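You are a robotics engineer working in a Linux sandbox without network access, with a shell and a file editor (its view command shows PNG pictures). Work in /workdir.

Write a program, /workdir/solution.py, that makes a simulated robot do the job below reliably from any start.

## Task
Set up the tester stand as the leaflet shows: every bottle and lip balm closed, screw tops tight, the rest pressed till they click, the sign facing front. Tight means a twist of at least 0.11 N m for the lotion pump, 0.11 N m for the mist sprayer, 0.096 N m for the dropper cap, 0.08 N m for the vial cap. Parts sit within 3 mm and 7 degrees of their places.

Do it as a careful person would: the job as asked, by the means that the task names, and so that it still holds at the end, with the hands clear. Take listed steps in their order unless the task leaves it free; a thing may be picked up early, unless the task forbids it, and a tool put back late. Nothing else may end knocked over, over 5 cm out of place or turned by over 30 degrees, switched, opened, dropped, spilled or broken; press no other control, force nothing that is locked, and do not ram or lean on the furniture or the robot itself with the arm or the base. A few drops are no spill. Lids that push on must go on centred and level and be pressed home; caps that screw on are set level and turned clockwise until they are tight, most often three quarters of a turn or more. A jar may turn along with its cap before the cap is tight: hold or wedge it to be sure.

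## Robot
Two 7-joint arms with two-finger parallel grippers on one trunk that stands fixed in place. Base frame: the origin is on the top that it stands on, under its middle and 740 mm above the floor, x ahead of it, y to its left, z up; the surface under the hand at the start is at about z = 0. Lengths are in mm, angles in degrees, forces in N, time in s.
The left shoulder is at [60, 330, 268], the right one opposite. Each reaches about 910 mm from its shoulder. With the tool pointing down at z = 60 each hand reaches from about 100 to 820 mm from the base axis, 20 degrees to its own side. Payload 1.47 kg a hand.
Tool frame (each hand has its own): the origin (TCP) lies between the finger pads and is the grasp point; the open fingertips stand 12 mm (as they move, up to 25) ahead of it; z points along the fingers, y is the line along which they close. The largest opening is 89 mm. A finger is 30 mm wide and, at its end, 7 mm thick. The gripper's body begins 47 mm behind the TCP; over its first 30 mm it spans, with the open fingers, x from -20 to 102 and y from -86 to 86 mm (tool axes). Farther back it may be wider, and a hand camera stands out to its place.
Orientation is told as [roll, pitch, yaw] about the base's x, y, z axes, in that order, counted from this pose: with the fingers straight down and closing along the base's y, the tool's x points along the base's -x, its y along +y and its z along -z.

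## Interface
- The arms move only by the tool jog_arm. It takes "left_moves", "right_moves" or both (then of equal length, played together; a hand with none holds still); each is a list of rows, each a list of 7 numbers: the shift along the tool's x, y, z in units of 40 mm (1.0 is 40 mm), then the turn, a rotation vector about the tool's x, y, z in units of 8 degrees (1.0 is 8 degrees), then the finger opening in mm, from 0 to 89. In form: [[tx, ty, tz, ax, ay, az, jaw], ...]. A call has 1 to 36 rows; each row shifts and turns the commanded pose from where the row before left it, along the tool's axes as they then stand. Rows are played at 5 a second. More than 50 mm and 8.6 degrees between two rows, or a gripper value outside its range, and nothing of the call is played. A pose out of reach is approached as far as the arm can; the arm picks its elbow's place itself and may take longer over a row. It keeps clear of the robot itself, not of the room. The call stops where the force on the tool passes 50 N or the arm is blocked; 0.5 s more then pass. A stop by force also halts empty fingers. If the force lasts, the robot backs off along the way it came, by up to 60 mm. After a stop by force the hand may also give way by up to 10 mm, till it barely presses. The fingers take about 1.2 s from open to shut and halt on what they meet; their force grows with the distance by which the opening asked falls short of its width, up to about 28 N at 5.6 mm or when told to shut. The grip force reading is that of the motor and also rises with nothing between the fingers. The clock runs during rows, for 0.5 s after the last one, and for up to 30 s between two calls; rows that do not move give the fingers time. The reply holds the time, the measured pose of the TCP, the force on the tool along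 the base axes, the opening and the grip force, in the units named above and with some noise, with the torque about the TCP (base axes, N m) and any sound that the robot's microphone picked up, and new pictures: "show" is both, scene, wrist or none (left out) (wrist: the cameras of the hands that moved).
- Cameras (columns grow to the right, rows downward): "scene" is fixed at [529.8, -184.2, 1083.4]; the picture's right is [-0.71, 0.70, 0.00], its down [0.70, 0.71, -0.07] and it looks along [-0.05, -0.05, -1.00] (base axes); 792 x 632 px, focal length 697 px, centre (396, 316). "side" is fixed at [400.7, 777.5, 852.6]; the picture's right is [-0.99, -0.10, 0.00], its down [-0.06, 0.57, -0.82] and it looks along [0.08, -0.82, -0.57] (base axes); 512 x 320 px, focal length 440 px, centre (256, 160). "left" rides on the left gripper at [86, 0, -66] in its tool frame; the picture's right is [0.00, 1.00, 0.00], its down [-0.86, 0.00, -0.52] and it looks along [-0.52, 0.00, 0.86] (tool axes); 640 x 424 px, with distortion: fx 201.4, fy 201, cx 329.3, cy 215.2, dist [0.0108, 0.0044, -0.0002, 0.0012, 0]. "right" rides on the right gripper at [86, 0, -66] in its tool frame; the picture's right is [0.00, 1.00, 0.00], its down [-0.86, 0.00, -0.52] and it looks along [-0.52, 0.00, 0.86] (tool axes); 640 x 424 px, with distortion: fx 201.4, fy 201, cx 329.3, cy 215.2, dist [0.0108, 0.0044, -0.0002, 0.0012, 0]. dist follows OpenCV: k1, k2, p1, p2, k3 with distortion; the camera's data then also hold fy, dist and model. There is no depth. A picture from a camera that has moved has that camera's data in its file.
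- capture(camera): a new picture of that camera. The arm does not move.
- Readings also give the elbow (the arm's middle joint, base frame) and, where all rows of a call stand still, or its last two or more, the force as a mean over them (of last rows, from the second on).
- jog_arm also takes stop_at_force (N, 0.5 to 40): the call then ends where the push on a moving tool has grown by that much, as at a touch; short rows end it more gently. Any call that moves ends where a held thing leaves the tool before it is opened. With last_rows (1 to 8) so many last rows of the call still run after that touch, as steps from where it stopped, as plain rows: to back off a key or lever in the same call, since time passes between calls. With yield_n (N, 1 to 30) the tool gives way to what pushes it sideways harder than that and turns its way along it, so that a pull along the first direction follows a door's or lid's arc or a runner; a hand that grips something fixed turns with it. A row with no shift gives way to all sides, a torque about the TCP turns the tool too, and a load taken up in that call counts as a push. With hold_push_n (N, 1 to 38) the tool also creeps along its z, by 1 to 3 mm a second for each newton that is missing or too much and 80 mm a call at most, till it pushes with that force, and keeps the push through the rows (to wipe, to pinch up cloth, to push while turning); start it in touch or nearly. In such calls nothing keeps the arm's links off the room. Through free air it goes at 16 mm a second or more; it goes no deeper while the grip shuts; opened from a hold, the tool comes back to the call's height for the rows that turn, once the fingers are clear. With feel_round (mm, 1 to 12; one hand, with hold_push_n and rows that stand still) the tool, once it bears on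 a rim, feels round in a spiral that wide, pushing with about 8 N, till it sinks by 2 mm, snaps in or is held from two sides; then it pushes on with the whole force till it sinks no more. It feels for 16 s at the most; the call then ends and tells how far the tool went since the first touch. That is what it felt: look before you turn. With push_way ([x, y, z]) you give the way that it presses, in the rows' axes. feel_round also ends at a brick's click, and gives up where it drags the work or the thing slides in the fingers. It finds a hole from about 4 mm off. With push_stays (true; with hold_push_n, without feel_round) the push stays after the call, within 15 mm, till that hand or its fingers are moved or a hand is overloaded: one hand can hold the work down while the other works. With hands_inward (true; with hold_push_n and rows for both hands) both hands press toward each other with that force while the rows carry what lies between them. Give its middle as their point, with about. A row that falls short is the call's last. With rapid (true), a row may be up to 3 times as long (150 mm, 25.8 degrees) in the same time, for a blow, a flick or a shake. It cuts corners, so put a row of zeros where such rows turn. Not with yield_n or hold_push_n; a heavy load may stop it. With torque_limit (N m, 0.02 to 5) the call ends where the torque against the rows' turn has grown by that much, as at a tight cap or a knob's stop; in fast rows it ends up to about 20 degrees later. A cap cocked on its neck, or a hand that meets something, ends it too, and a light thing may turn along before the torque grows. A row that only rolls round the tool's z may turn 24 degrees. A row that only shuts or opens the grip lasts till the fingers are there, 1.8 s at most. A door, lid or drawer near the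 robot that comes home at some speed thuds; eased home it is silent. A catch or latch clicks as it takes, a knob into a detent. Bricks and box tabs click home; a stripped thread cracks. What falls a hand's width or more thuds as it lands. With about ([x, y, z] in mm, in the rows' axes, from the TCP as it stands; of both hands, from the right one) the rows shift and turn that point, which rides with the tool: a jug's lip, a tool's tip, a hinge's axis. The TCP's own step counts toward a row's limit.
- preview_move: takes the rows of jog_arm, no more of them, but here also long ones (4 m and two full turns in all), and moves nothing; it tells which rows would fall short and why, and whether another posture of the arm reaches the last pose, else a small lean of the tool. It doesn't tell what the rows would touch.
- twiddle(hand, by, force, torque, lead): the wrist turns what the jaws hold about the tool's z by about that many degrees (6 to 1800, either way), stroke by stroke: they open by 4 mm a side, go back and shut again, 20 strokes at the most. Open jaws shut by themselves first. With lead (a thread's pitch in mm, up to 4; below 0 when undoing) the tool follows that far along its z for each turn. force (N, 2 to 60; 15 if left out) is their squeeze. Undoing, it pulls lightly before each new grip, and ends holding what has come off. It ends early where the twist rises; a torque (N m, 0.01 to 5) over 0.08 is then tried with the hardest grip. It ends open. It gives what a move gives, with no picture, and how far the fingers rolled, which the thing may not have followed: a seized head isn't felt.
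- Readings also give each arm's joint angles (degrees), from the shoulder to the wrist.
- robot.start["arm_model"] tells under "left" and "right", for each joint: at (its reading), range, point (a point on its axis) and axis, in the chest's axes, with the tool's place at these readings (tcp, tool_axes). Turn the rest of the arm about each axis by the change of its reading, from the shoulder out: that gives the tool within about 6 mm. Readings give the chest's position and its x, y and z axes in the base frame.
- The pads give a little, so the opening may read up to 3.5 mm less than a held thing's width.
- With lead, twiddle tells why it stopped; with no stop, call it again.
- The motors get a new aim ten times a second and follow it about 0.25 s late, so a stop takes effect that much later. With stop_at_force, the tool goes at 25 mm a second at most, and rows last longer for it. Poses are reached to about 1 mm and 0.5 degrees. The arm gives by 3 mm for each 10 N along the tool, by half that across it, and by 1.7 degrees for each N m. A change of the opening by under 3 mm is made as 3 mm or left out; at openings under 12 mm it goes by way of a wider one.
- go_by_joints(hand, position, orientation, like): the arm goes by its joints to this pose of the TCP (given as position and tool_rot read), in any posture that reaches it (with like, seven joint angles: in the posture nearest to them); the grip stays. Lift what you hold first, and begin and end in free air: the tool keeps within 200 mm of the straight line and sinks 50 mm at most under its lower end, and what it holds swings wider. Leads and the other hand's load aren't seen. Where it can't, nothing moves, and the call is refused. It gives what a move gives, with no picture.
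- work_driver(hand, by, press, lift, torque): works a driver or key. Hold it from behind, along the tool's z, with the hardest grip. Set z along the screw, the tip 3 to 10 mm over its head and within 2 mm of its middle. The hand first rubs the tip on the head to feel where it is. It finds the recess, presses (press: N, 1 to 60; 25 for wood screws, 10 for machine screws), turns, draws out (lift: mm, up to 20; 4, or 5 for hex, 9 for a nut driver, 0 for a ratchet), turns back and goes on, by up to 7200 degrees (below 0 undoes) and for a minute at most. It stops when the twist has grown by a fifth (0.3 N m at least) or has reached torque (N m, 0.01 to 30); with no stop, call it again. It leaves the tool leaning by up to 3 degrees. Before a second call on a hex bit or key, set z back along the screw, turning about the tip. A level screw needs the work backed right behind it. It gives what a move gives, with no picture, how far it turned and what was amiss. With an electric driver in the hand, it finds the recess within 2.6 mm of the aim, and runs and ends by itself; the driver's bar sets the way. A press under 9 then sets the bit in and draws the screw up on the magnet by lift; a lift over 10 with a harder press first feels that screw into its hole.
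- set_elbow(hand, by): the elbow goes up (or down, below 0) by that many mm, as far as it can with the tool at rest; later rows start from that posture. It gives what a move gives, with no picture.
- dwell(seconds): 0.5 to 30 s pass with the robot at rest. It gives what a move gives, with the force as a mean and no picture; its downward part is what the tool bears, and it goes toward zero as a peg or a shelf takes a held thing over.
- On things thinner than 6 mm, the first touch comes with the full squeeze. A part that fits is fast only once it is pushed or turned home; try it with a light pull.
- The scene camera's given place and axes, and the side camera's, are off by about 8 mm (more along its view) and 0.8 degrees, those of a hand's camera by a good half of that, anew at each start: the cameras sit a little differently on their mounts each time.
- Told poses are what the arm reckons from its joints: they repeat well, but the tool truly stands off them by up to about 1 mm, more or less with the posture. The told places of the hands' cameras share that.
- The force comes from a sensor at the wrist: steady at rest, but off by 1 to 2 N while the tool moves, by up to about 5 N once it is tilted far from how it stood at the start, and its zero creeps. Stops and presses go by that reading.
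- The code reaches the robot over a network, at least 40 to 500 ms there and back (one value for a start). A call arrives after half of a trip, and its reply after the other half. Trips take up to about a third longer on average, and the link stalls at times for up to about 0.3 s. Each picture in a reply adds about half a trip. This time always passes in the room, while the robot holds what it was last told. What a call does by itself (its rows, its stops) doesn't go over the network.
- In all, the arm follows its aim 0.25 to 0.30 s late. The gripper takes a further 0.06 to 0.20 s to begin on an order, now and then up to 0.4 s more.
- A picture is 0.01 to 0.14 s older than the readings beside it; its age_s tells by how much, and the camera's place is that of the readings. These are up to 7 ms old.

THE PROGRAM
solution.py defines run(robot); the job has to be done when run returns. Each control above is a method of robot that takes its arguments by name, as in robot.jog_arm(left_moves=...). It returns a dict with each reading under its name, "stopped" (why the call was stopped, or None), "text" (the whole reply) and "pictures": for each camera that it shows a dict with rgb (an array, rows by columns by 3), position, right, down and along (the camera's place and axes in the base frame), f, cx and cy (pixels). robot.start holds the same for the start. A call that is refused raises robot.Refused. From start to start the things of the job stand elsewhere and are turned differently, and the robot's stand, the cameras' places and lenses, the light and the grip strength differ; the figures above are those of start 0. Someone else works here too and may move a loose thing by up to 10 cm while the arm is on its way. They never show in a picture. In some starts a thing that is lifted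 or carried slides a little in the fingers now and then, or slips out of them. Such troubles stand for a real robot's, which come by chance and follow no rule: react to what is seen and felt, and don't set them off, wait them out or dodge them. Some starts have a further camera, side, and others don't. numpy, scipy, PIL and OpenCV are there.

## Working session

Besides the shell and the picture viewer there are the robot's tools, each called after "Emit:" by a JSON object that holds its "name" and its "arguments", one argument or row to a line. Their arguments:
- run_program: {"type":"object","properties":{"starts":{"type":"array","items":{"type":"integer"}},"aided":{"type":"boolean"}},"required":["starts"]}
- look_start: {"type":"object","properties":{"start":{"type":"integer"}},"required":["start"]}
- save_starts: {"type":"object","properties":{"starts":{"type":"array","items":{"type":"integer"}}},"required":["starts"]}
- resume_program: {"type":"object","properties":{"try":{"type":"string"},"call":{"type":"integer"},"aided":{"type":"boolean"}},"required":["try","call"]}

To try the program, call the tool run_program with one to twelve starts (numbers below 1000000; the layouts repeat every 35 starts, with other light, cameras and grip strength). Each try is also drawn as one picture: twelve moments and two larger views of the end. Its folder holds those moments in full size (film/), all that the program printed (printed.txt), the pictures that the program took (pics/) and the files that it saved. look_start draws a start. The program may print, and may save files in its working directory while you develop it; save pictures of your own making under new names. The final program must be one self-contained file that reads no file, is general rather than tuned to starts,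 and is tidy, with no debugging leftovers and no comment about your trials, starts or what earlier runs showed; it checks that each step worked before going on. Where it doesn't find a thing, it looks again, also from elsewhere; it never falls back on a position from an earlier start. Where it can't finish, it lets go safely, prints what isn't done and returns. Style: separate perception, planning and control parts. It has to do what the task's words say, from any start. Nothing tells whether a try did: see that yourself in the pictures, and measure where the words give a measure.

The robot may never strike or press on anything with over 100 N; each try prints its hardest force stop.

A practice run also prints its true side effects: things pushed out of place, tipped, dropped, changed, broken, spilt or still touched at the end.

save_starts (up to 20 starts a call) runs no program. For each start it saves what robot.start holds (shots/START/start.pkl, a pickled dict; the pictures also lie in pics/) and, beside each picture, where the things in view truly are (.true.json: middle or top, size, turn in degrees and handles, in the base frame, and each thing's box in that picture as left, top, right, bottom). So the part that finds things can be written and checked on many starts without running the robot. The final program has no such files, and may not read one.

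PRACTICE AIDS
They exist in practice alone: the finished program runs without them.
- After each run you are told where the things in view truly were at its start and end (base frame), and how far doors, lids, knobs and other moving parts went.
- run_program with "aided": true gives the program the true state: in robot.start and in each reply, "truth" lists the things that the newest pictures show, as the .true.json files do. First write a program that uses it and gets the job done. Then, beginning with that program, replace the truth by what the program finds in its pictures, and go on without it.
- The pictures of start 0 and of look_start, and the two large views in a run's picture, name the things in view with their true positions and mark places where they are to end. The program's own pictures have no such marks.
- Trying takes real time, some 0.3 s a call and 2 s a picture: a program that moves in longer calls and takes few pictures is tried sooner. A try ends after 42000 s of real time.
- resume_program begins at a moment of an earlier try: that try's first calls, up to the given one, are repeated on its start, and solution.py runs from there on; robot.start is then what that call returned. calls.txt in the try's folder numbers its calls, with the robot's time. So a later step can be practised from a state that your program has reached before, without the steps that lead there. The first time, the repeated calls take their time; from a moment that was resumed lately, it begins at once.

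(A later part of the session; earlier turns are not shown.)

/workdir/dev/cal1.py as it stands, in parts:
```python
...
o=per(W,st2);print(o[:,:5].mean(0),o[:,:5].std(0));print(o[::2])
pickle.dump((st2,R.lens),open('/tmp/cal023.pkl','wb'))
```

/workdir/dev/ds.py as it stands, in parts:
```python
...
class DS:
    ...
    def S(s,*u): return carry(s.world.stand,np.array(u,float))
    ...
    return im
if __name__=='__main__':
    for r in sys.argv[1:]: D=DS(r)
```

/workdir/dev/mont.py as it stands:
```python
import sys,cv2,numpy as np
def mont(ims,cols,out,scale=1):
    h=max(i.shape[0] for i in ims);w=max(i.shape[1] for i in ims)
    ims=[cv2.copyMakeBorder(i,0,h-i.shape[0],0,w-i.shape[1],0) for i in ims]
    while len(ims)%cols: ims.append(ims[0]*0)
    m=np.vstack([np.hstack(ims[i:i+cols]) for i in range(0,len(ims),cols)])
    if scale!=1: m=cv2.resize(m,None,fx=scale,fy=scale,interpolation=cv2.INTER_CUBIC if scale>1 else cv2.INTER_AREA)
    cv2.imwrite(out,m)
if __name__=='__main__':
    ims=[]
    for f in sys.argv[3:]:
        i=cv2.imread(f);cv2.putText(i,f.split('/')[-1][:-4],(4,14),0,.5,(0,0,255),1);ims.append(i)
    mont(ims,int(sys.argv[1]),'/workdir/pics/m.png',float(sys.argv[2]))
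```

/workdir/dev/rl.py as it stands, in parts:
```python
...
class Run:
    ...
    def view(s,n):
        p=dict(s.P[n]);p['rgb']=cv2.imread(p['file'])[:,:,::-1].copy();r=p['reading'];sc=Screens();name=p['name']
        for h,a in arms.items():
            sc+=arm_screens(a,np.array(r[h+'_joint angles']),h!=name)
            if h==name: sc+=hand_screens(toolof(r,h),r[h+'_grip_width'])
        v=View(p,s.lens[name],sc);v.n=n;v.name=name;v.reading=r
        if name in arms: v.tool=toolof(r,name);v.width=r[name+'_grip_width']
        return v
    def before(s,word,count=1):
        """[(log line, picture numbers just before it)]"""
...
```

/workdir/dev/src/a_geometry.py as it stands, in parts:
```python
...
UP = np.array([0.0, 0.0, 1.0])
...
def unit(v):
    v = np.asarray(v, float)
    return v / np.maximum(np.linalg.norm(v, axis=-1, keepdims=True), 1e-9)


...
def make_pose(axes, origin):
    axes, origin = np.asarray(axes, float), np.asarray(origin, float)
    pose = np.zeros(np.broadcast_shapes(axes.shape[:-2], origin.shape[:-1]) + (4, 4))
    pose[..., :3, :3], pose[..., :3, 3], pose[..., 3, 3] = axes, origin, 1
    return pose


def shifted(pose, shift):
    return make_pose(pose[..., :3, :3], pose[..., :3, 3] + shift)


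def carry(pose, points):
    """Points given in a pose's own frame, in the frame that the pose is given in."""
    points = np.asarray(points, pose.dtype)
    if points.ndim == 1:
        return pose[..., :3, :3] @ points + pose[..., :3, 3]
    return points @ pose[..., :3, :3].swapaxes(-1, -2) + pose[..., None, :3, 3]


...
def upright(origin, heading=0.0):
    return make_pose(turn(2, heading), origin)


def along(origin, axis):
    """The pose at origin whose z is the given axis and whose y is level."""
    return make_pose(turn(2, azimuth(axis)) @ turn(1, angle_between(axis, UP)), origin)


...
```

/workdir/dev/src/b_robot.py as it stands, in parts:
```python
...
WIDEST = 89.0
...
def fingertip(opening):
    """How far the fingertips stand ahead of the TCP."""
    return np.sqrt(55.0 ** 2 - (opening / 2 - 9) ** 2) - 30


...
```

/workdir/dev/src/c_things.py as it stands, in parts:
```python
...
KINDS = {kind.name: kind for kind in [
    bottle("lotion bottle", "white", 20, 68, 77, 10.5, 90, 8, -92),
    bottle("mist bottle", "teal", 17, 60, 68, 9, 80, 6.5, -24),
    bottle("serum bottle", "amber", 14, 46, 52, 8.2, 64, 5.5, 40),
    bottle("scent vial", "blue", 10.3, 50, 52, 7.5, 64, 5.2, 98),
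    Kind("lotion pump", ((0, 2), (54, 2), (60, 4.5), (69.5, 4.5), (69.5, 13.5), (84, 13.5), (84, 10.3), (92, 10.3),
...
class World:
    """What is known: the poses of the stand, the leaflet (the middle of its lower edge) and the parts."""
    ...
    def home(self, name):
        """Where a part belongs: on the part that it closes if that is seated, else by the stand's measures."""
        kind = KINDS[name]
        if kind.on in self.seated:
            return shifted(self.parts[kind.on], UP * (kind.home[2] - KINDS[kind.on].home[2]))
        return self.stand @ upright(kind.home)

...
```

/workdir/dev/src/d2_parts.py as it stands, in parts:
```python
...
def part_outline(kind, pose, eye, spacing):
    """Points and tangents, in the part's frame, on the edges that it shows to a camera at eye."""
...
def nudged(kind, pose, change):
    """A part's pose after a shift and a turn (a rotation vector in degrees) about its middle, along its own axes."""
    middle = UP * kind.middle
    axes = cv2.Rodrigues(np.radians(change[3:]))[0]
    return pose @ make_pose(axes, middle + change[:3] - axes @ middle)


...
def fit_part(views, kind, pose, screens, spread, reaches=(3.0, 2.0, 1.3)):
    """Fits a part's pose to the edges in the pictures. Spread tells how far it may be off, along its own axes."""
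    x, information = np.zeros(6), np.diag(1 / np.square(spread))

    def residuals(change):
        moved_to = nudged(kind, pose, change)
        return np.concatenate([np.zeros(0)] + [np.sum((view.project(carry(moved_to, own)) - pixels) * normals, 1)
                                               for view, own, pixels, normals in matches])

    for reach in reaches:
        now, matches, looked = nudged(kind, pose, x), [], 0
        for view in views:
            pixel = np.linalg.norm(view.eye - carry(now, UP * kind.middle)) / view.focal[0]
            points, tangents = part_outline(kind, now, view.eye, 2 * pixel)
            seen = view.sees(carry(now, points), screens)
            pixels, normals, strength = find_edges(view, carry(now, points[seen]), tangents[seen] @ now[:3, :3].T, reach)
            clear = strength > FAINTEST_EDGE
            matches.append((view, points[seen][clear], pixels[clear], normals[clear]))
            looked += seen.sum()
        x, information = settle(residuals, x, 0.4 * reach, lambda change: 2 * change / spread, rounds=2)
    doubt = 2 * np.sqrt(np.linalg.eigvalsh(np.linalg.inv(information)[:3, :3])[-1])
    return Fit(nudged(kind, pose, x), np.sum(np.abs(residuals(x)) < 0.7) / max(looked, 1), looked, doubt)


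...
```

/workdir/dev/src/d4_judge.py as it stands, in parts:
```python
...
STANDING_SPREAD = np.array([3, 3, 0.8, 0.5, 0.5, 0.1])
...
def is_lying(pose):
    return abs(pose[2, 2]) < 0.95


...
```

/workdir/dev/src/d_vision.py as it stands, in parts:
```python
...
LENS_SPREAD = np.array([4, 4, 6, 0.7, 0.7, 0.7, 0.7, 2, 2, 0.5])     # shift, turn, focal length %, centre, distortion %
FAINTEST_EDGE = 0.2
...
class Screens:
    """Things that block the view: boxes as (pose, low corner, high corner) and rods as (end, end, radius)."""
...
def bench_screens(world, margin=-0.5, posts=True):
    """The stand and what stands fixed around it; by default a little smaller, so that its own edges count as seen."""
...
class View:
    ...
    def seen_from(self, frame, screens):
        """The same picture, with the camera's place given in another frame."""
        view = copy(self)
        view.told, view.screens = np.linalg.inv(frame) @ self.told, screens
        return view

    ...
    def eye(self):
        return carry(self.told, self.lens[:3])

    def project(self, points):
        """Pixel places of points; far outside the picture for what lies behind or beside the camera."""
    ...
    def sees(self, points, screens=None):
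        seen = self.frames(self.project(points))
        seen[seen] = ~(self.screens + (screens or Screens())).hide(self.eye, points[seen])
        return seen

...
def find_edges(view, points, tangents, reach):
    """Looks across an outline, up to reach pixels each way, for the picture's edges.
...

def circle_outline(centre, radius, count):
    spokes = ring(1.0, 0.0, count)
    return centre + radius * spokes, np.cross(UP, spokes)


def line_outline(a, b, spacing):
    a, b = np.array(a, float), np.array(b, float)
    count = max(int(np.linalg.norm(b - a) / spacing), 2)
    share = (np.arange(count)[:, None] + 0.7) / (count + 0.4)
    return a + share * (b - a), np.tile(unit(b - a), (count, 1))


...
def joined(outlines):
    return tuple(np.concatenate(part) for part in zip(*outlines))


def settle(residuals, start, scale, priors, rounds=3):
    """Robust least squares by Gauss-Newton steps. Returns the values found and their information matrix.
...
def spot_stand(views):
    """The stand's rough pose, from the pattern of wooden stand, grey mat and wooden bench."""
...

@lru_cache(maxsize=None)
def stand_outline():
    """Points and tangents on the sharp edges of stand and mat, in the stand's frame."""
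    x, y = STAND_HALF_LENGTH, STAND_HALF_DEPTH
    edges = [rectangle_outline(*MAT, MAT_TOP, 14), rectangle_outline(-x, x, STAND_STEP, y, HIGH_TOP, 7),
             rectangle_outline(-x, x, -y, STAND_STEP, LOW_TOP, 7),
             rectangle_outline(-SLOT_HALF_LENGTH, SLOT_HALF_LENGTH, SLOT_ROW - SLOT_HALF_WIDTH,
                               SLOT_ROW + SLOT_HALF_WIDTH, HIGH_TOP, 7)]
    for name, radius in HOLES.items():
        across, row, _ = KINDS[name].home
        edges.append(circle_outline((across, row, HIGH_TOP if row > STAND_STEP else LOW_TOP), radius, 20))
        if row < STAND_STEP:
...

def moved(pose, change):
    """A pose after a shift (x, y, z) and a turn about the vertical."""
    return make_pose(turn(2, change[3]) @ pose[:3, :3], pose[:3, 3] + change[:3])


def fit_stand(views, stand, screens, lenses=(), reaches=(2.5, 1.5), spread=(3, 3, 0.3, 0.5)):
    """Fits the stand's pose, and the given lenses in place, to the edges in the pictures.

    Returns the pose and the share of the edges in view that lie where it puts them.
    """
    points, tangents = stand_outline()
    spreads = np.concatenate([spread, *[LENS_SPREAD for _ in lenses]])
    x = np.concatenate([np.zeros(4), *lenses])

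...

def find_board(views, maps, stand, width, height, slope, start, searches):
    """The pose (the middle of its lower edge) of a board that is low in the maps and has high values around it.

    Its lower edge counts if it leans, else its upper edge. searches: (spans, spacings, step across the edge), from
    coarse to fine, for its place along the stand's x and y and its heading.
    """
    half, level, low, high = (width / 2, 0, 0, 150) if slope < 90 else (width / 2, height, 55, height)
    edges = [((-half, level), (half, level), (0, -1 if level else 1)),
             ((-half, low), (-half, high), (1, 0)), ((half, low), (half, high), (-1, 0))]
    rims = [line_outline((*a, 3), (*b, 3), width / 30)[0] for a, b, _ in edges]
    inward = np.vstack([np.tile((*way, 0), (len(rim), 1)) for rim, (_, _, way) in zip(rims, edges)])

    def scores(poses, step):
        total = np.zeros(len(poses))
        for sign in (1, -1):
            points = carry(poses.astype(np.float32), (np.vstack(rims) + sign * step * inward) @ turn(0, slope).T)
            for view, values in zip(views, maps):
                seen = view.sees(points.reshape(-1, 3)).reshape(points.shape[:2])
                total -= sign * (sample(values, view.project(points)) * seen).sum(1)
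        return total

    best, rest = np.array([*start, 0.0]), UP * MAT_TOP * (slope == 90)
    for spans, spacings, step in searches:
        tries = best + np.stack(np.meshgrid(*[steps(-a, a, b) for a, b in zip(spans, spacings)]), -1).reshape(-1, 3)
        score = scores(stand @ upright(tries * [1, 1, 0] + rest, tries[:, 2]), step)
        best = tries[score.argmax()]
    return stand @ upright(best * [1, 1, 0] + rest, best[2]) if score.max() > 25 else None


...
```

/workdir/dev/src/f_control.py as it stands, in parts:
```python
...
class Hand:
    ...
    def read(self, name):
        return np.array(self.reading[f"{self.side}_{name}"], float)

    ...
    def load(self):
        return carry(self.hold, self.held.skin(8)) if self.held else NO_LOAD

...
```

View /workdir/pics/m.png

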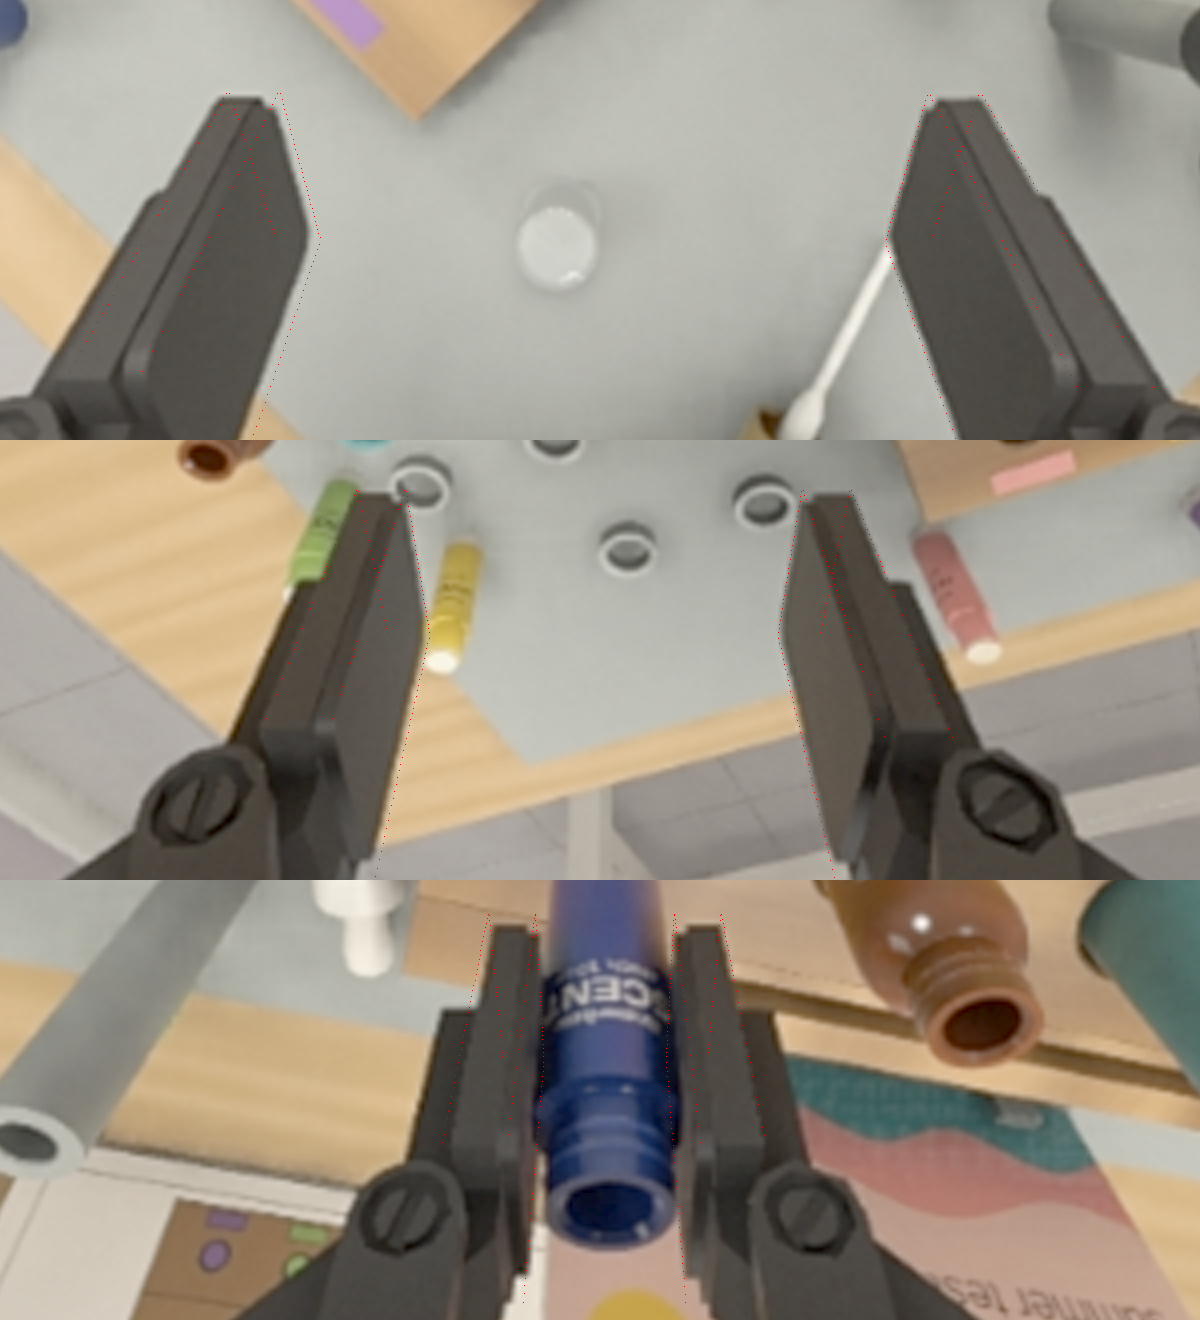

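```bash
cd /workdir/dev; cat > cal2.py <<'EOF'
from rl import *
np.set_printoptions(precision=2)
tip=fingertip(89.)
def lines(s): return [line_outline((16,s*51.5,tip-17),(16,s*51.5,tip-3),1),line_outline((-16,s*44.5,tip-33),(-16,s*44.5,tip-6),1.5),line_outline((-9,s*44.5,tip),(10,s*44.5,tip),1.5),line_outline((16,s*47.5,tip),(16,s*50.8,tip),.5)]
for run in ['023','020_start0','020_start2','020_start12','020_start20','020_start21']:
    R=Run(run);ns=[n for n in R.ns if R.P[n]['name'] in arms];V=[R.view(n) for n in ns[:8]]
    st=spot_stand(V);ls=[R.lens['left'],R.lens['right']];st,sh=fit_stand(V,st,Screens(),ls,(10,7,5,3,2,1.5),(15,15,.3,2));l0=R.lens['right'].copy()
    W=[R.view(n) for n in ns[8:75]];st,sh=fit_stand(V+W,st,Screens(),ls,(4,3,2,1.5,1.5),(15,15,.3,2))
    print(run,len(W),'lens',R.lens['right'],'d',(R.lens['right']-l0)[:3])
    res=[]
    for v in V[3:]:
        u=v.seen_from(v.tool,Screens());row=[]
        for s in(-1,1):
            for k,(p,t) in enumerate(lines(s)):
                px,nm,stg=find_edges(u,p,t,5);d=np.array([0,s*1.,0]) if k<3 else np.array([0,0,1.])
                gain=np.sum((u.project(p+d)-u.project(p))*nm,1);row.append(np.median(np.sum((px-u.project(p))*nm,1)/gain))
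        res.append(row)
    m=np.median(res,0).reshape(2,4);print('   sym',m.mean(0),'anti',(m[1]-m[0])/2,'sd',np.std(res,0).max().round(2),v.width)
EOF
time python cal2.py
```

```text
023 67 lens [-0.19 -3.84 -6.76  0.01 -0.22  0.03 -0.19 -0.82 -1.12 -0.08] d [-1.21 -1.4  -0.14]
   sym [-0.33  0.59  0.34 -1.48] anti [-0.06 -0.03 -0.05 -0.1 ] sd 0.62 88.9
020_start0 14 lens [ 0.68 -3.59 -6.84 -0.15 -0.14  0.05 -0.26  0.03 -0.25 -0.02] d [ 0.45 -0.01 -0.61]
   sym [-0.03  0.85  0.71 -1.95] anti [ 0.47  0.37  0.42 -0.31] sd 0.63 88.9
020_start2 16 lens [ 6.04  4.67 -5.17  0.64 -0.07 -0.17  0.69 -0.42  1.85  0.04] d [ 1.72  2.12 -1.91]
   sym [-1.04  0.36  1.35 -0.6 ] anti [ 0.25 -0.07 -0.08 -0.17] sd 2.0 88.8
020_start12 10 lens [ 0.35  1.72  0.34 -0.15 -0.    0.06 -0.8  -0.6   0.25  0.04] d [0.53 0.32 0.31]
   sym [-0.26  0.86  0.63 -2.08] anti [-0.54 -0.54 -0.61  0.07] sd 0.35 88.8
020_start20 13 lens [ 0.87 -0.18 -0.68 -0.14  0.13  0.18 -0.31 -0.67 -0.56  0.13] d [-0.49 -0.14 -0.31]
   sym [-0.62  0.48  1.28 -3.17] anti [-0.61 -0.56 -0.56 -0.04] sd 1.81 88.8
020_start21 15 lens [-4.59  4.04 -3.59  0.15 -0.13 -0.45 -0.64 -0.61 -1.06 -0.01] d [-1.22 -1.21  0.79]
   sym [ 0.06  0.86  0.57 -1.95] anti [0.15 0.14 0.01 0.34] sd 0.74 88.8
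real	0m11.684s
user	0m13.196s
sys	0m0.144s
```

```bash
cd /workdir/dev; cat > v9.py <<'EOF'
from rl import *
R=Run('023');ims=[]
H=R.before('HOLD')
def crop(n,c=(0,0,25.),size=(110,130),sc=2.6):
    v=R.view(n);c=v.project(carry(v.tool,np.array(c)));im=cv2.resize(cv2.getRectSubPix(v.rgb[:,:,::-1].copy(),size,tuple(map(float,c))),None,fx=sc,fy=sc,interpolation=cv2.INTER_CUBIC);cv2.putText(im,str(n),(3,14),0,.5,(0,0,255),1);return im
for i,(l,p) in enumerate(H): print(i,p,l[5:],end=' | ') if i in(15,16,23,24,25,26,27,36,37,38,39,46,47) else 0
mont([crop(H[i][1][0]) for i in(15,16,23,24,25,26,27,36,37,38,39,46)],4,'/workdir/pics/m.png')
EOF
python v9.py
```

```text
15 [319] 0.76 n623 d0.38 [-1.9 -0.7  1.1] 1.7 | 16 [337] 0.74 n313 d0.59 [ 3.7  0.8 -2.8] 6.7 | 23 [453] 0.85 n78 d1.33 [0.2 0.3 0.7] 0.4 | 24 [486] 0.26 n121 d0.51 [-0.2  0.2 -0.1] 0.3 | 25 [491] 0.69 n242 d0.78 [-1.7  0.   3.4] 5.4 | 26 [511] 0.77 n95 d1.49 [1.3 0.8 6.8] 9.5 | 27 [558] 0.82 n111 d0.61 [0.5 0.3 0.2] 0.6 | 36 [686] 0.84 n148 d0.91 [ 2.8 -0.6 -4.5] 0.4 | 37 [732] 0.92 n51 d1.36 [ 2.8  0.1 -1.7] 6.7 | 38 [737] 0.82 n102 d0.90 [ 0.6 -0.1 -0.9] 0.3 | 39 [756] 0.60 n53 d0.67 [-0.5 -0.1 -0.2] 0.9 | 46 [838] 0.86 n142 d0.95 [ 0.8  0.1 -1. ] 1.1 | 47 [857] 0.82 n62 d0.48 [-0.3  0.2 -0.3] 1.0 | 
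```

View /workdir/pics/m.png

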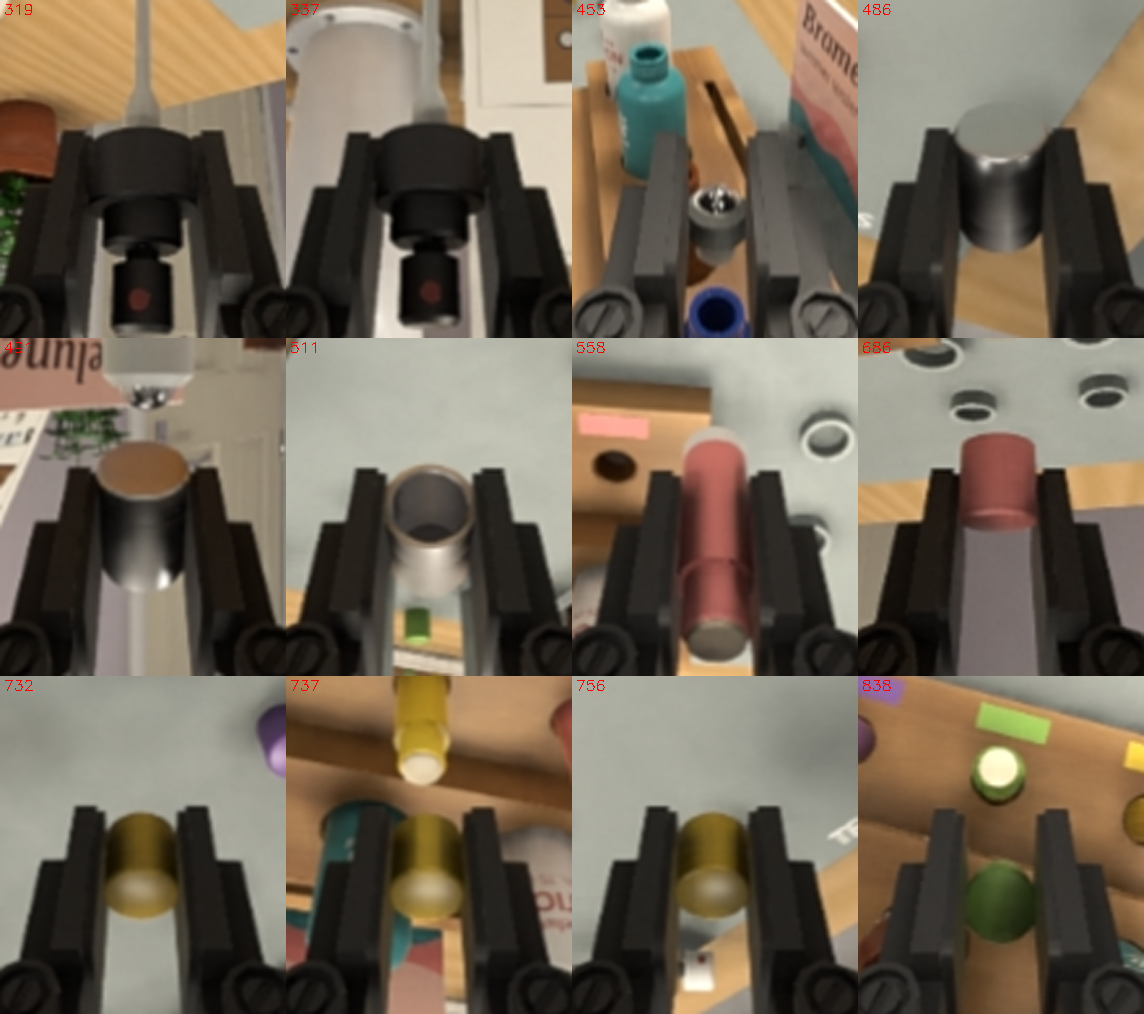

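```bash
cd /workdir/dev/src; python - <<'EOF'
p='d_vision.py';s=open(p).read()
s=s.replace('''def moved(pose, change):''','''@lru_cache(maxsize=None)
def finger_outline():
    """Points and tangents, in the tool frame, on the outline that the wide open fingers show to the hand's camera."""
    tip = fingertip(WIDEST)
    lines = [((16, 51.3, tip - 17), (16, 51.3, tip - 3)), ((-16, 45.25, tip - 33), (-16, 45.25, tip - 6)),
             ((-9, 45.05, tip), (10, 45.05, tip)), ((16, 47.5, tip - 1.8), (16, 50.8, tip - 1.8))]
    return joined([line_outline(*np.array(line) * [1, side, 1], np.linalg.norm(np.subtract(*line)) / 6.1)
                   for line in lines for side in (-1, 1)])


def moved(pose, change):''')
old=s[s.index('def fit_stand('):s.index('def find_board(')]
new='''def fit_stand(views, stand, screens, spread=(3, 3, 0.7, 0.5), reaches=(2.5, 1.5), lenses=(), finger_views=()):
    """Fits the stand's pose, and the given lenses in place, to the edges in the pictures.

    finger_views, given in the tool frame, tie the lenses to the fingers.
    Returns the pose and the share of the stand's edges in view that lie where it puts them.
    """
    points, tangents = stand_outline()
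    spreads = np.concatenate([spread, *[LENS_SPREAD for _ in lenses]])
    x = np.concatenate([np.zeros(4), *lenses])

    def adopt(values):
        for i, lens in enumerate(lenses):
            lens[:] = values[4:].reshape(len(lenses), -1)[i]
        return moved(stand, values[:4])

    def residuals(values):
        pose = adopt(values)
        return np.concatenate([misfit(matches, pose), misfit(fingers, np.eye(4))])

    for reach in reaches:
        pose, matches, looked = adopt(x), [], 0
        placed, hidden = carry(pose, points), screens + bench_screens(World(pose))
        for view in views:
            seen = view.sees(placed, hidden) & (np.linalg.norm(placed - view.eye, axis=1) < 480)
            matches.append(match_edges(view, pose, points[seen], tangents[seen], reach, 0.3))
            looked += seen.sum()
        fingers = [match_edges(view, np.eye(4), *finger_outline(), reach, 1.0) for view in finger_views if reach < 5]
        x, _ = settle(residuals, x, 0.3 * reach, lambda values: 3 * values / spreads)
    return adopt(x), np.sum(np.abs(misfit(matches, adopt(x))) < 0.7) / max(looked, 40)


'''
s=s.replace(old,new)
s=s.replace('''def circle_outline(''','''def match_edges(view, pose, points, tangents, reach, faintest):
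    """Pairs the points of an outline, given in the frame of a pose, with the edges that the view shows near them."""
    pixels, normals, strength = find_edges(view, carry(pose, points), tangents @ pose[:3, :3].T, reach)
    clear = strength > faintest
    return view, points[clear], pixels[clear], normals[clear]


def misfit(matches, pose):
    """By how many pixels the matched outline misses its edges at that pose."""
    return np.concatenate([np.zeros(0)] + [np.sum((view.project(carry(pose, points)) - pixels) * normals, 1)
                                           for view, points, pixels, normals in matches])


def circle_outline(''')
open(p,'w').write(s)

p='d2_parts.py';s=open(p).read()
s=s.replace('''        moved_to = nudged(kind, pose, change)
        return np.concatenate([np.zeros(0)] + [np.sum((view.project(carry(moved_to, own)) - pixels) * normals, 1)
                                               for view, own, pixels, normals in matches])
''','''        return misfit(matches, nudged(kind, pose, change))
''')
s=s.replace('''            pixels, normals, strength = find_edges(view, carry(now, points[seen]), tangents[seen] @ now[:3, :3].T, reach)
            clear = strength > FAINTEST_EDGE
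            matches.append((view, points[seen][clear], pixels[clear], normals[clear]))
''','''            matches.append(match_edges(view, now, points[seen], tangents[seen], reach, FAINTEST_EDGE))
''')
open(p,'w').write(s)
EOF
cd ..; cat > cal3.py <<'EOF'
from rl import *
np.set_printoptions(precision=2)
for run in ['023','020_start0','020_start2','020_start12','020_start20','020_start21']:
    R=Run(run);ns=[n for n in R.ns if R.P[n]['name'] in arms];V=[R.view(n) for n in ns[:8]];F=[v.seen_from(v.tool,Screens()) for v in V]
    st=spot_stand(V);ls=[R.lens['left'],R.lens['right']];st,sh=fit_stand(V,st,Screens(),(15,15,.3,2),(10,7,5,4,3,2,1.5),ls,F);l0=R.lens['right'].copy();s0=st
    W=[R.view(n) for n in ns[8:75]];st,sh=fit_stand(V+W,st,Screens(),(15,15,.3,2),(4,3,2,1.5,1.5),ls,F*max(1,len(W)//8))
    print(run,len(W),'lens',R.lens['right'],'d',(R.lens['right']-l0)[:6],st[:3,3],s0[:3,3])
    pickle.dump((st,R.lens),open(f'/tmp/cal{run}.pkl','wb'))
EOF
time python cal3.py
```

```text
023 67 lens [-0.09 -3.74 -7.45 -0.04 -0.23  0.02  0.04 -0.75 -0.88 -0.03] d [ 0.19 -0.36 -0.03  0.08 -0.15 -0.05] [ 515.9  -332.77   -0.26] [ 515.97 -333.18   -0.01]
020_start0 14 lens [ 0.05 -3.51 -6.56 -0.16 -0.14  0.05 -0.36 -0.5  -0.07 -0.02] d [ 0.24 -0.05 -0.26 -0.06 -0.02  0.01] [ 515.87 -333.17   -0.39] [ 515.75 -333.02   -0.07]
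020_start2 16 lens [ 5.96  1.31 -3.6   0.71 -0.06 -0.19 -0.01 -0.5  -1.29 -0.01] d [ 0.26  0.22  0.07  0.05  0.01 -0.01] [ 516.5  -331.25    0.03] [ 516.28 -330.93   -0.01]
020_start12 10 lens [ 1.25  1.61  0.15 -0.15 -0.02  0.04 -0.62  0.05  0.17  0.02] d [-0.15  0.29 -0.35 -0.   -0.01 -0.01] [ 515.91 -332.42   -0.39] [ 515.98 -332.27   -0.11]
020_start20 13 lens [ 1.65 -0.78 -0.63 -0.23  0.1   0.18 -0.29 -0.2  -0.79  0.08] d [-0.17  1.2  -1.    0.   -0.07 -0.03] [ 516.69 -331.03    0.01] [ 516.41 -330.9    -0.02]
020_start21 15 lens [-4.65  4.17 -3.44  0.18 -0.12 -0.44 -0.65 -0.6  -1.1  -0.03] d [ 0.44 -0.03 -0.46  0.02  0.01 -0.02] [ 515.66 -333.65   -0.52] [ 515.11 -333.48   -0.14]
real	0m14.753s
user	0m16.250s
sys	0m0.152s
```

```bash
cd /workdir/dev; sed -i 's/st,share=fit_stand(hv,st,Screens(),\[s.lens\[.left.\],s.lens\[.right.\]\],reaches=(10,7,5,3,2,1.5),spread=(15,15,.3,2))/st,share=fit_stand(hv,st,Screens(),(15,15,.3,2),(10,7,5,3,2,1.5),[s.lens["left"],s.lens["right"]])/' ds.py
cat > v10.py <<'EOF'
from rl import *
R=Run('023');st,L=pickle.load(open('/tmp/cal023.pkl','rb'))
for c in L: R.lens[c][:]=L[c]
w=World(st,st@upright([30,231,0],-2.5));S=lambda *u:carry(st,np.array(u,float))
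def located(name,k=0):
    l,p=R.before('LOCATE '+name,2)[k];nums=re.findall(r'\[([^\]]*)\]',l);mid=S(*map(float,nums[0].split()));ax=unit(eval(nums[2]));kd=KINDS[name]
    sg=[q[0] for _,q in R.before('SIGHT '+name) if 0<q[0]-p[1]<12]
    if abs(ax[2])>.95: ax=UP
    else: ax=unit(ax*[1,1,0])
    return along(mid-ax*kd.middle,ax),[R.view(n) for n in p+sg]
def over(v,k,pose,size=None,sc=None,hide=Screens()):
    c=carry(pose,UP*k.height/2);pts=carry(pose,part_outline(k,pose,v.eye,1.2)[0]);px=v.project(pts);c=(px.max(0)+px.min(0))/2;size=int(np.ptp(px,axis=0).max()+14);sc=300/size
    im=cv2.resize(cv2.getRectSubPix(v.rgb[:,:,::-1].copy(),(size,size),tuple(map(float,c))),(300,300),interpolation=cv2.INTER_CUBIC);im=(255*(im/255)**.75).astype(np.uint8)
    for u in (px[v.sees(pts,hide)]-c+size/2)*sc-.5: im[int(u[1]+.5),int(u[0]+.5)]=(0,0,255) if 'pink' not in k.name else (255,0,0)
    cv2.putText(im,f'{v.n} x{sc:.1f}',(3,14),0,.45,(0,0,255),1);return im
if __name__=='__main__':
    ims=[]
    for name in sys.argv[1:]:
        pose,V=located(name);k=KINDS[name]
        f=fit_part(V,k,pose,bench_screens(w),[.7,3,3,6,1,.1] if is_lying(pose) else STANDING_SPREAD);print(name,round(f.share,2),carry(np.linalg.inv(st),carry(f.pose,UP*k.middle)),f.pose[:3,2]*100)
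        ims+=([over(v,k,f.pose) for v in V]+[np.zeros((300,300,3),np.uint8)]*4)[:4]
    mont(ims,4,'/workdir/pics/m.png')
EOF
python v10.py 'lotion bottle' 'mist bottle' 'serum bottle' 'scent vial'
```

```text
lotion bottle 0.83 [-190.    84.9   65.5] [ -0.3  -0.3 100. ]
mist bottle 0.8 [-259.9   85.6   56.9] [  0.8   0.6 100. ]
serum bottle 0.65 [-319.9   85.6   42.5] [  0.5   1.  100. ]
scent vial 0.55 [  12.7 -153.1   47. ] [  0.2  -0.2 100. ]
```

View /workdir/pics/m.png

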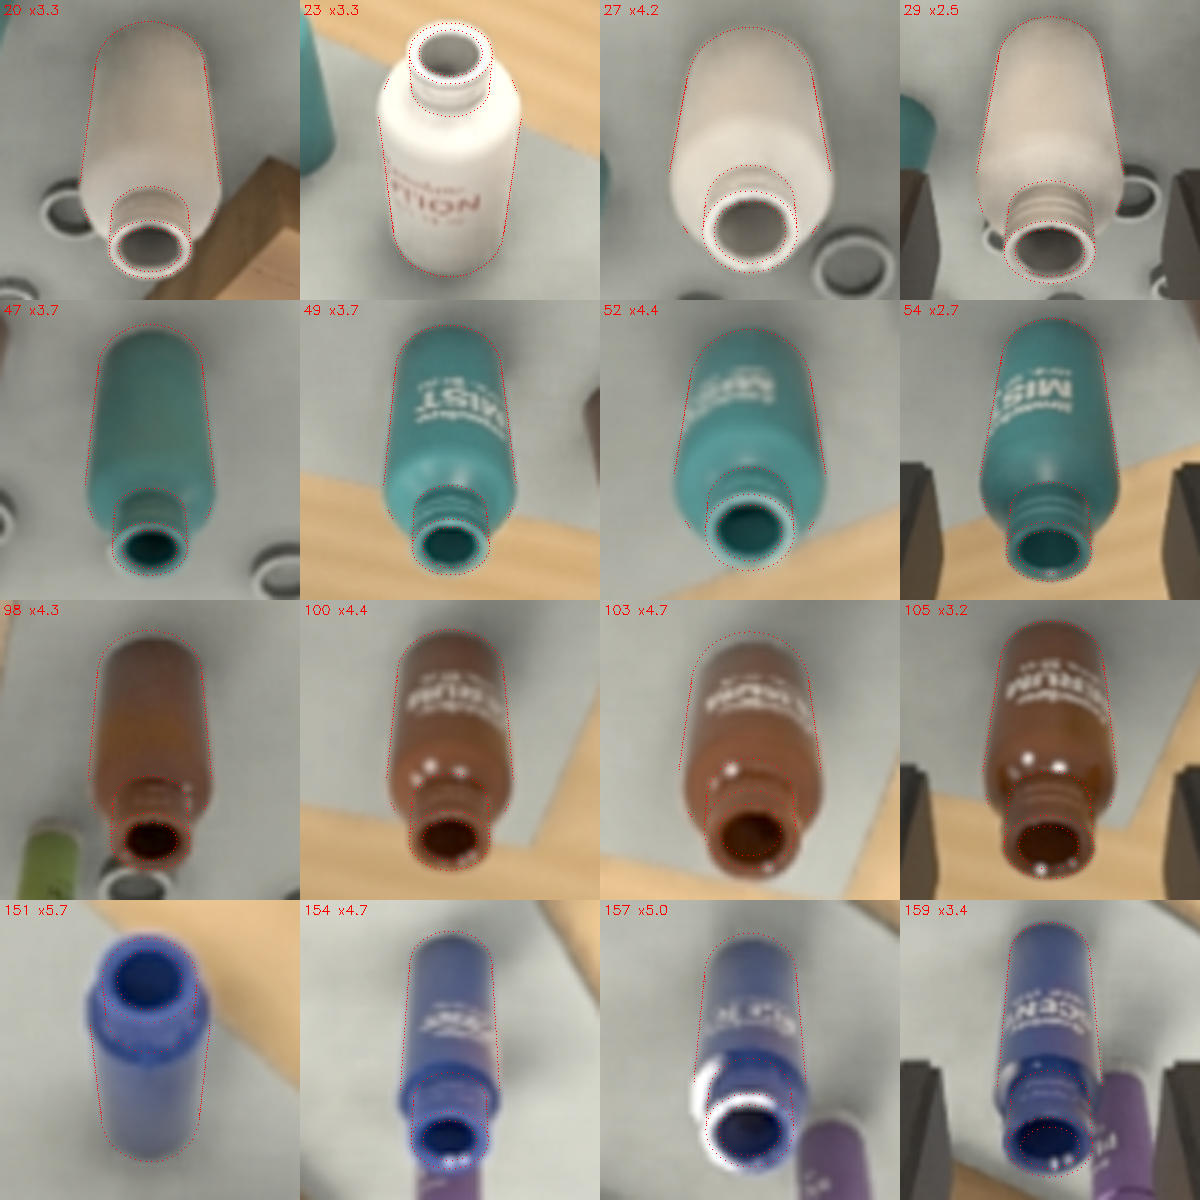

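```bash
cd /workdir/dev; cat > prof.py <<'EOF'
"""Development only: refines a profile from views (each with its own small offset)."""
from rl import *
from scipy.optimize import least_squares
def refine(k,groups,spread,rounds=3,verbose=True):
    """groups: [(pose, views, screens)]"""
    P=np.array(k.profile,float);m=np.array([k.mouth[1]]) if k.mouth else np.zeros(0);P0,m0=P.copy(),m.copy()
    for it in range(rounds):
        kk=replace(k,profile=tuple(map(tuple,P)),mouth=(k.mouth[0] if k.mouth[0]==0 else P[-1,0],m[0]) if k.mouth else ());M=[]
        for pose,V,sc in groups:
            pose=fit_part(V,kk,pose,sc,spread(pose)).pose
            for v in V:
                ps=fit_part([v],kk,pose,sc,np.array([.5,.5,.5,.3,.3,.1])).pose
                pts,tg=part_outline(kk,ps,v.eye,1.5*np.linalg.norm(v.eye-ps[:3,3])/200);seen=v.sees(carry(ps,pts),sc)
                _,pts,px,nm=match_edges(v,ps,pts[seen],tg[seen],2.0 if it<2 else 1.3,.25)
                if len(pts)<10: continue
                zr=np.c_[pts[:,2],np.hypot(*pts[:,:2].T)];a,b=P[:-1],P[1:]
                t=np.clip(((zr[:,None]-a)*(b-a)).sum(2)/np.maximum(((b-a)**2).sum(1),1e-9),0,1);d=np.linalg.norm(zr[:,None]-a-t[...,None]*(b-a),axis=2);i=d.argmin(1);t=t[np.arange(len(i)),i]
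                M.append((v,pose,ps,i,t,unit(pts*[1,1,0]),d.min(1)>.3,px,nm))
        def res(x):
            Q=x[:P.size].reshape(-1,2);mm=x[P.size:P.size+m.size];off=x[P.size+m.size:].reshape(-1,3);out=[]
            for (v,pose,ps,i,t,sp,mouth,px,nm),o in zip(M,off):
                zr=Q[i]+t[:,None]*(Q[i+1]-Q[i])
                if m.size: zr[mouth]=(0 if k.mouth[0]==0 else Q[-1,0],mm[0])
                out.append(np.sum((v.project(carry(shifted(make_pose(ps[:3,:3],pose[:3,3]),o),sp*zr[:,1:]+UP*zr[:,:1]))-px)*nm,1)/.5)
            return np.r_[np.concatenate(out),(Q-P0).ravel()/.5,(mm-m0)/.5,off.ravel()/.25]
        x=least_squares(res,np.r_[P.ravel(),m,np.concatenate([e[2][:3,3]-e[1][:3,3] for e in M])],loss='soft_l1',max_nfev=8).x
        P=x[:P.size].reshape(-1,2);m=x[P.size:P.size+m.size]
    print(k.name,len(M),'views',' '.join(f'({a:g},{b:g})>({c:.1f},{d:.1f})' for (a,b),(c,d) in zip(P0,P)),m0,m)
    return replace(k,profile=tuple(map(tuple,P)))
if __name__=='__main__':
    from v10 import *
    for name in KINDS:
        if name=='sign' or not R.before('LOCATE '+name): continue
        G=[(*located(name,j),bench_screens(w)) for j in range(len(R.before('LOCATE '+name)))]
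        if name in list(KINDS)[:4]:
            V=[R.view(n) for l,p in R.before('SEATED '+name,2) for n in p];G.append((w.home(name),V[1:9],bench_screens(w)))
        refine(KINDS[name],G,lambda p:np.array([.7,3,3,6,1,.1]) if is_lying(p) else np.array([3,3,.5,.3,.3,.1]))
EOF
time python prof.py; python v10.py 'lotion pump' 'mist sprayer' 'dropper cap' 'roller insert'
```

```text
lotion bottle 9 views (0,20)>(1.8,20.2) (68,20)>(68.0,20.1) (74.3,17.625)>(74.3,17.6) (77,10.5)>(77.5,10.4) (90,10.5)>(89.4,10.6) [8] [7.8]
mist bottle 12 views (0,17)>(0.5,16.7) (60,17)>(60.6,16.9) (65.6,15)>(65.6,15.1) (68,9)>(68.2,8.9) (80,9)>(79.6,9.0) [6.5] [6.2]
serum bottle 5 views (0,14)>(0.6,13.0) (46,14)>(46.0,13.7) (50.2,12.55)>(49.2,12.9) (52,8.2)>(52.0,7.8) (64,8.2)>(63.9,8.5) [5.5] [5.7]
scent vial 7 views (0,10.3)>(0.4,9.6) (50,10.3)>(50.0,9.9) (51.4,9.6)>(51.9,10.1) (52,7.5)>(51.7,8.3) (64,7.5)>(63.8,7.9) [5.2] [5.4]
lotion pump 21 views (0,2)>(0.0,1.8) (54,2)>(52.9,1.9) (60,4.5)>(60.0,4.5) (69.5,4.5)>(69.5,4.7) (69.5,13.5)>(68.9,13.2) (84,13.5)>(83.5,13.1) (84,10.3)>(83.8,10.3) (92,10.3)>(92.0,9.2) (92,3)>(92.0,3.0) (94.5,3)>(94.5,3.0) (94.5,7.5)>(94.3,7.7) (107,7.5)>(106.6,6.8) [] []
mist sprayer 16 views (0,2)>(0.0,2.0) (43,2)>(43.0,2.0) (49,4)>(49.0,4.0) (58.5,4)>(58.5,4.0) (58.5,12)>(60.0,11.6) (73,12)>(73.5,11.8) (73,8.7)>(73.0,7.4) (82,8.7)>(81.1,8.4) (82,3)>(82.0,3.0) (84.5,3)>(84.5,3.0) (84.5,6.3)>(85.0,5.8) (97,6.3)>(96.3,5.8) [] []
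dropper cap 8 views (0,1.2)>(0.1,0.7) (6,3)>(7.4,2.3) (45,3)>(45.0,3.0) (45,11.5)>(45.0,11.6) (59.5,11.5)>(59.1,11.2) (59.5,5.8)>(59.7,5.6) (65,5.8)>(66.1,5.5) (71,7)>(71.2,6.1) (79,7)>(79.8,6.6) (84,3)>(84.3,4.1) [] []
roller insert 8 views (0,5.2)>(0.1,4.6) (8.5,5.2)>(7.5,5.5) (8.5,7.5)>(7.8,7.4) (15.5,7.5)>(14.7,7.6) (18,5)>(17.7,4.7) (18,3.5)>(18.5,3.9) (21,1.5)>(20.8,1.3) [] []
vial cap 12 views (0,10.4)>(0.1,10.3) (29,10.4)>(28.3,10.4) [8] [10.]
pink tube 4 views (0,8.4)>(-2.1,7.6) (47,8.4)>(47.3,8.5) (47,6.9)>(46.7,7.6) (59,6.9)>(58.5,6.0) (60,6)>(60.0,6.0) [] []
yellow tube 4 views (0,8.4)>(-0.3,7.6) (47,8.4)>(46.7,8.2) (47,6.9)>(46.9,6.8) (59,6.9)>(59.0,6.3) (60,6)>(60.0,5.8) [] []
green tube 4 views (0,8.4)>(2.4,8.4) (47,8.4)>(46.6,8.2) (47,6.9)>(46.6,6.6) (59,6.9)>(59.0,6.2) (60,6)>(59.9,5.7) [] []
purple tube 4 views (0,8.4)>(-0.2,7.7) (47,8.4)>(47.0,8.4) (47,6.9)>(47.1,8.0) (59,6.9)>(58.9,5.5) (60,6)>(59.5,5.9) [] []
pink cap 12 views (0,8.7)>(-0.4,8.7) (16,8.7)>(17.0,8.5) [7] [7.]
yellow cap 16 views (0,8.7)>(-1.5,8.3) (16,8.7)>(16.5,8.5) [7] [7.]
green cap 16 views (0,8.7)>(-0.1,8.6) (16,8.7)>(16.1,8.7) [7] [7.]
purple cap 16 views (0,8.7)>(-0.1,8.7) (16,8.7)>(17.1,8.5) [7] [7.1]
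lotion pump 0.76 [273.1 -73.   21.1] [44.7 89.4  0. ]
mist sprayer 0.63 [252.3  89.7  77.5] [  0.2  -0.  100. ]
dropper cap 0.73 [146.8  71.4  19.3] [-54.8 -83.6   0.6]
roller insert 0.62 [392.  -57.    7.2] [21.5 97.7  0.9]
real	0m32.031s
user	0m46.971s
sys	0m0.155s
```

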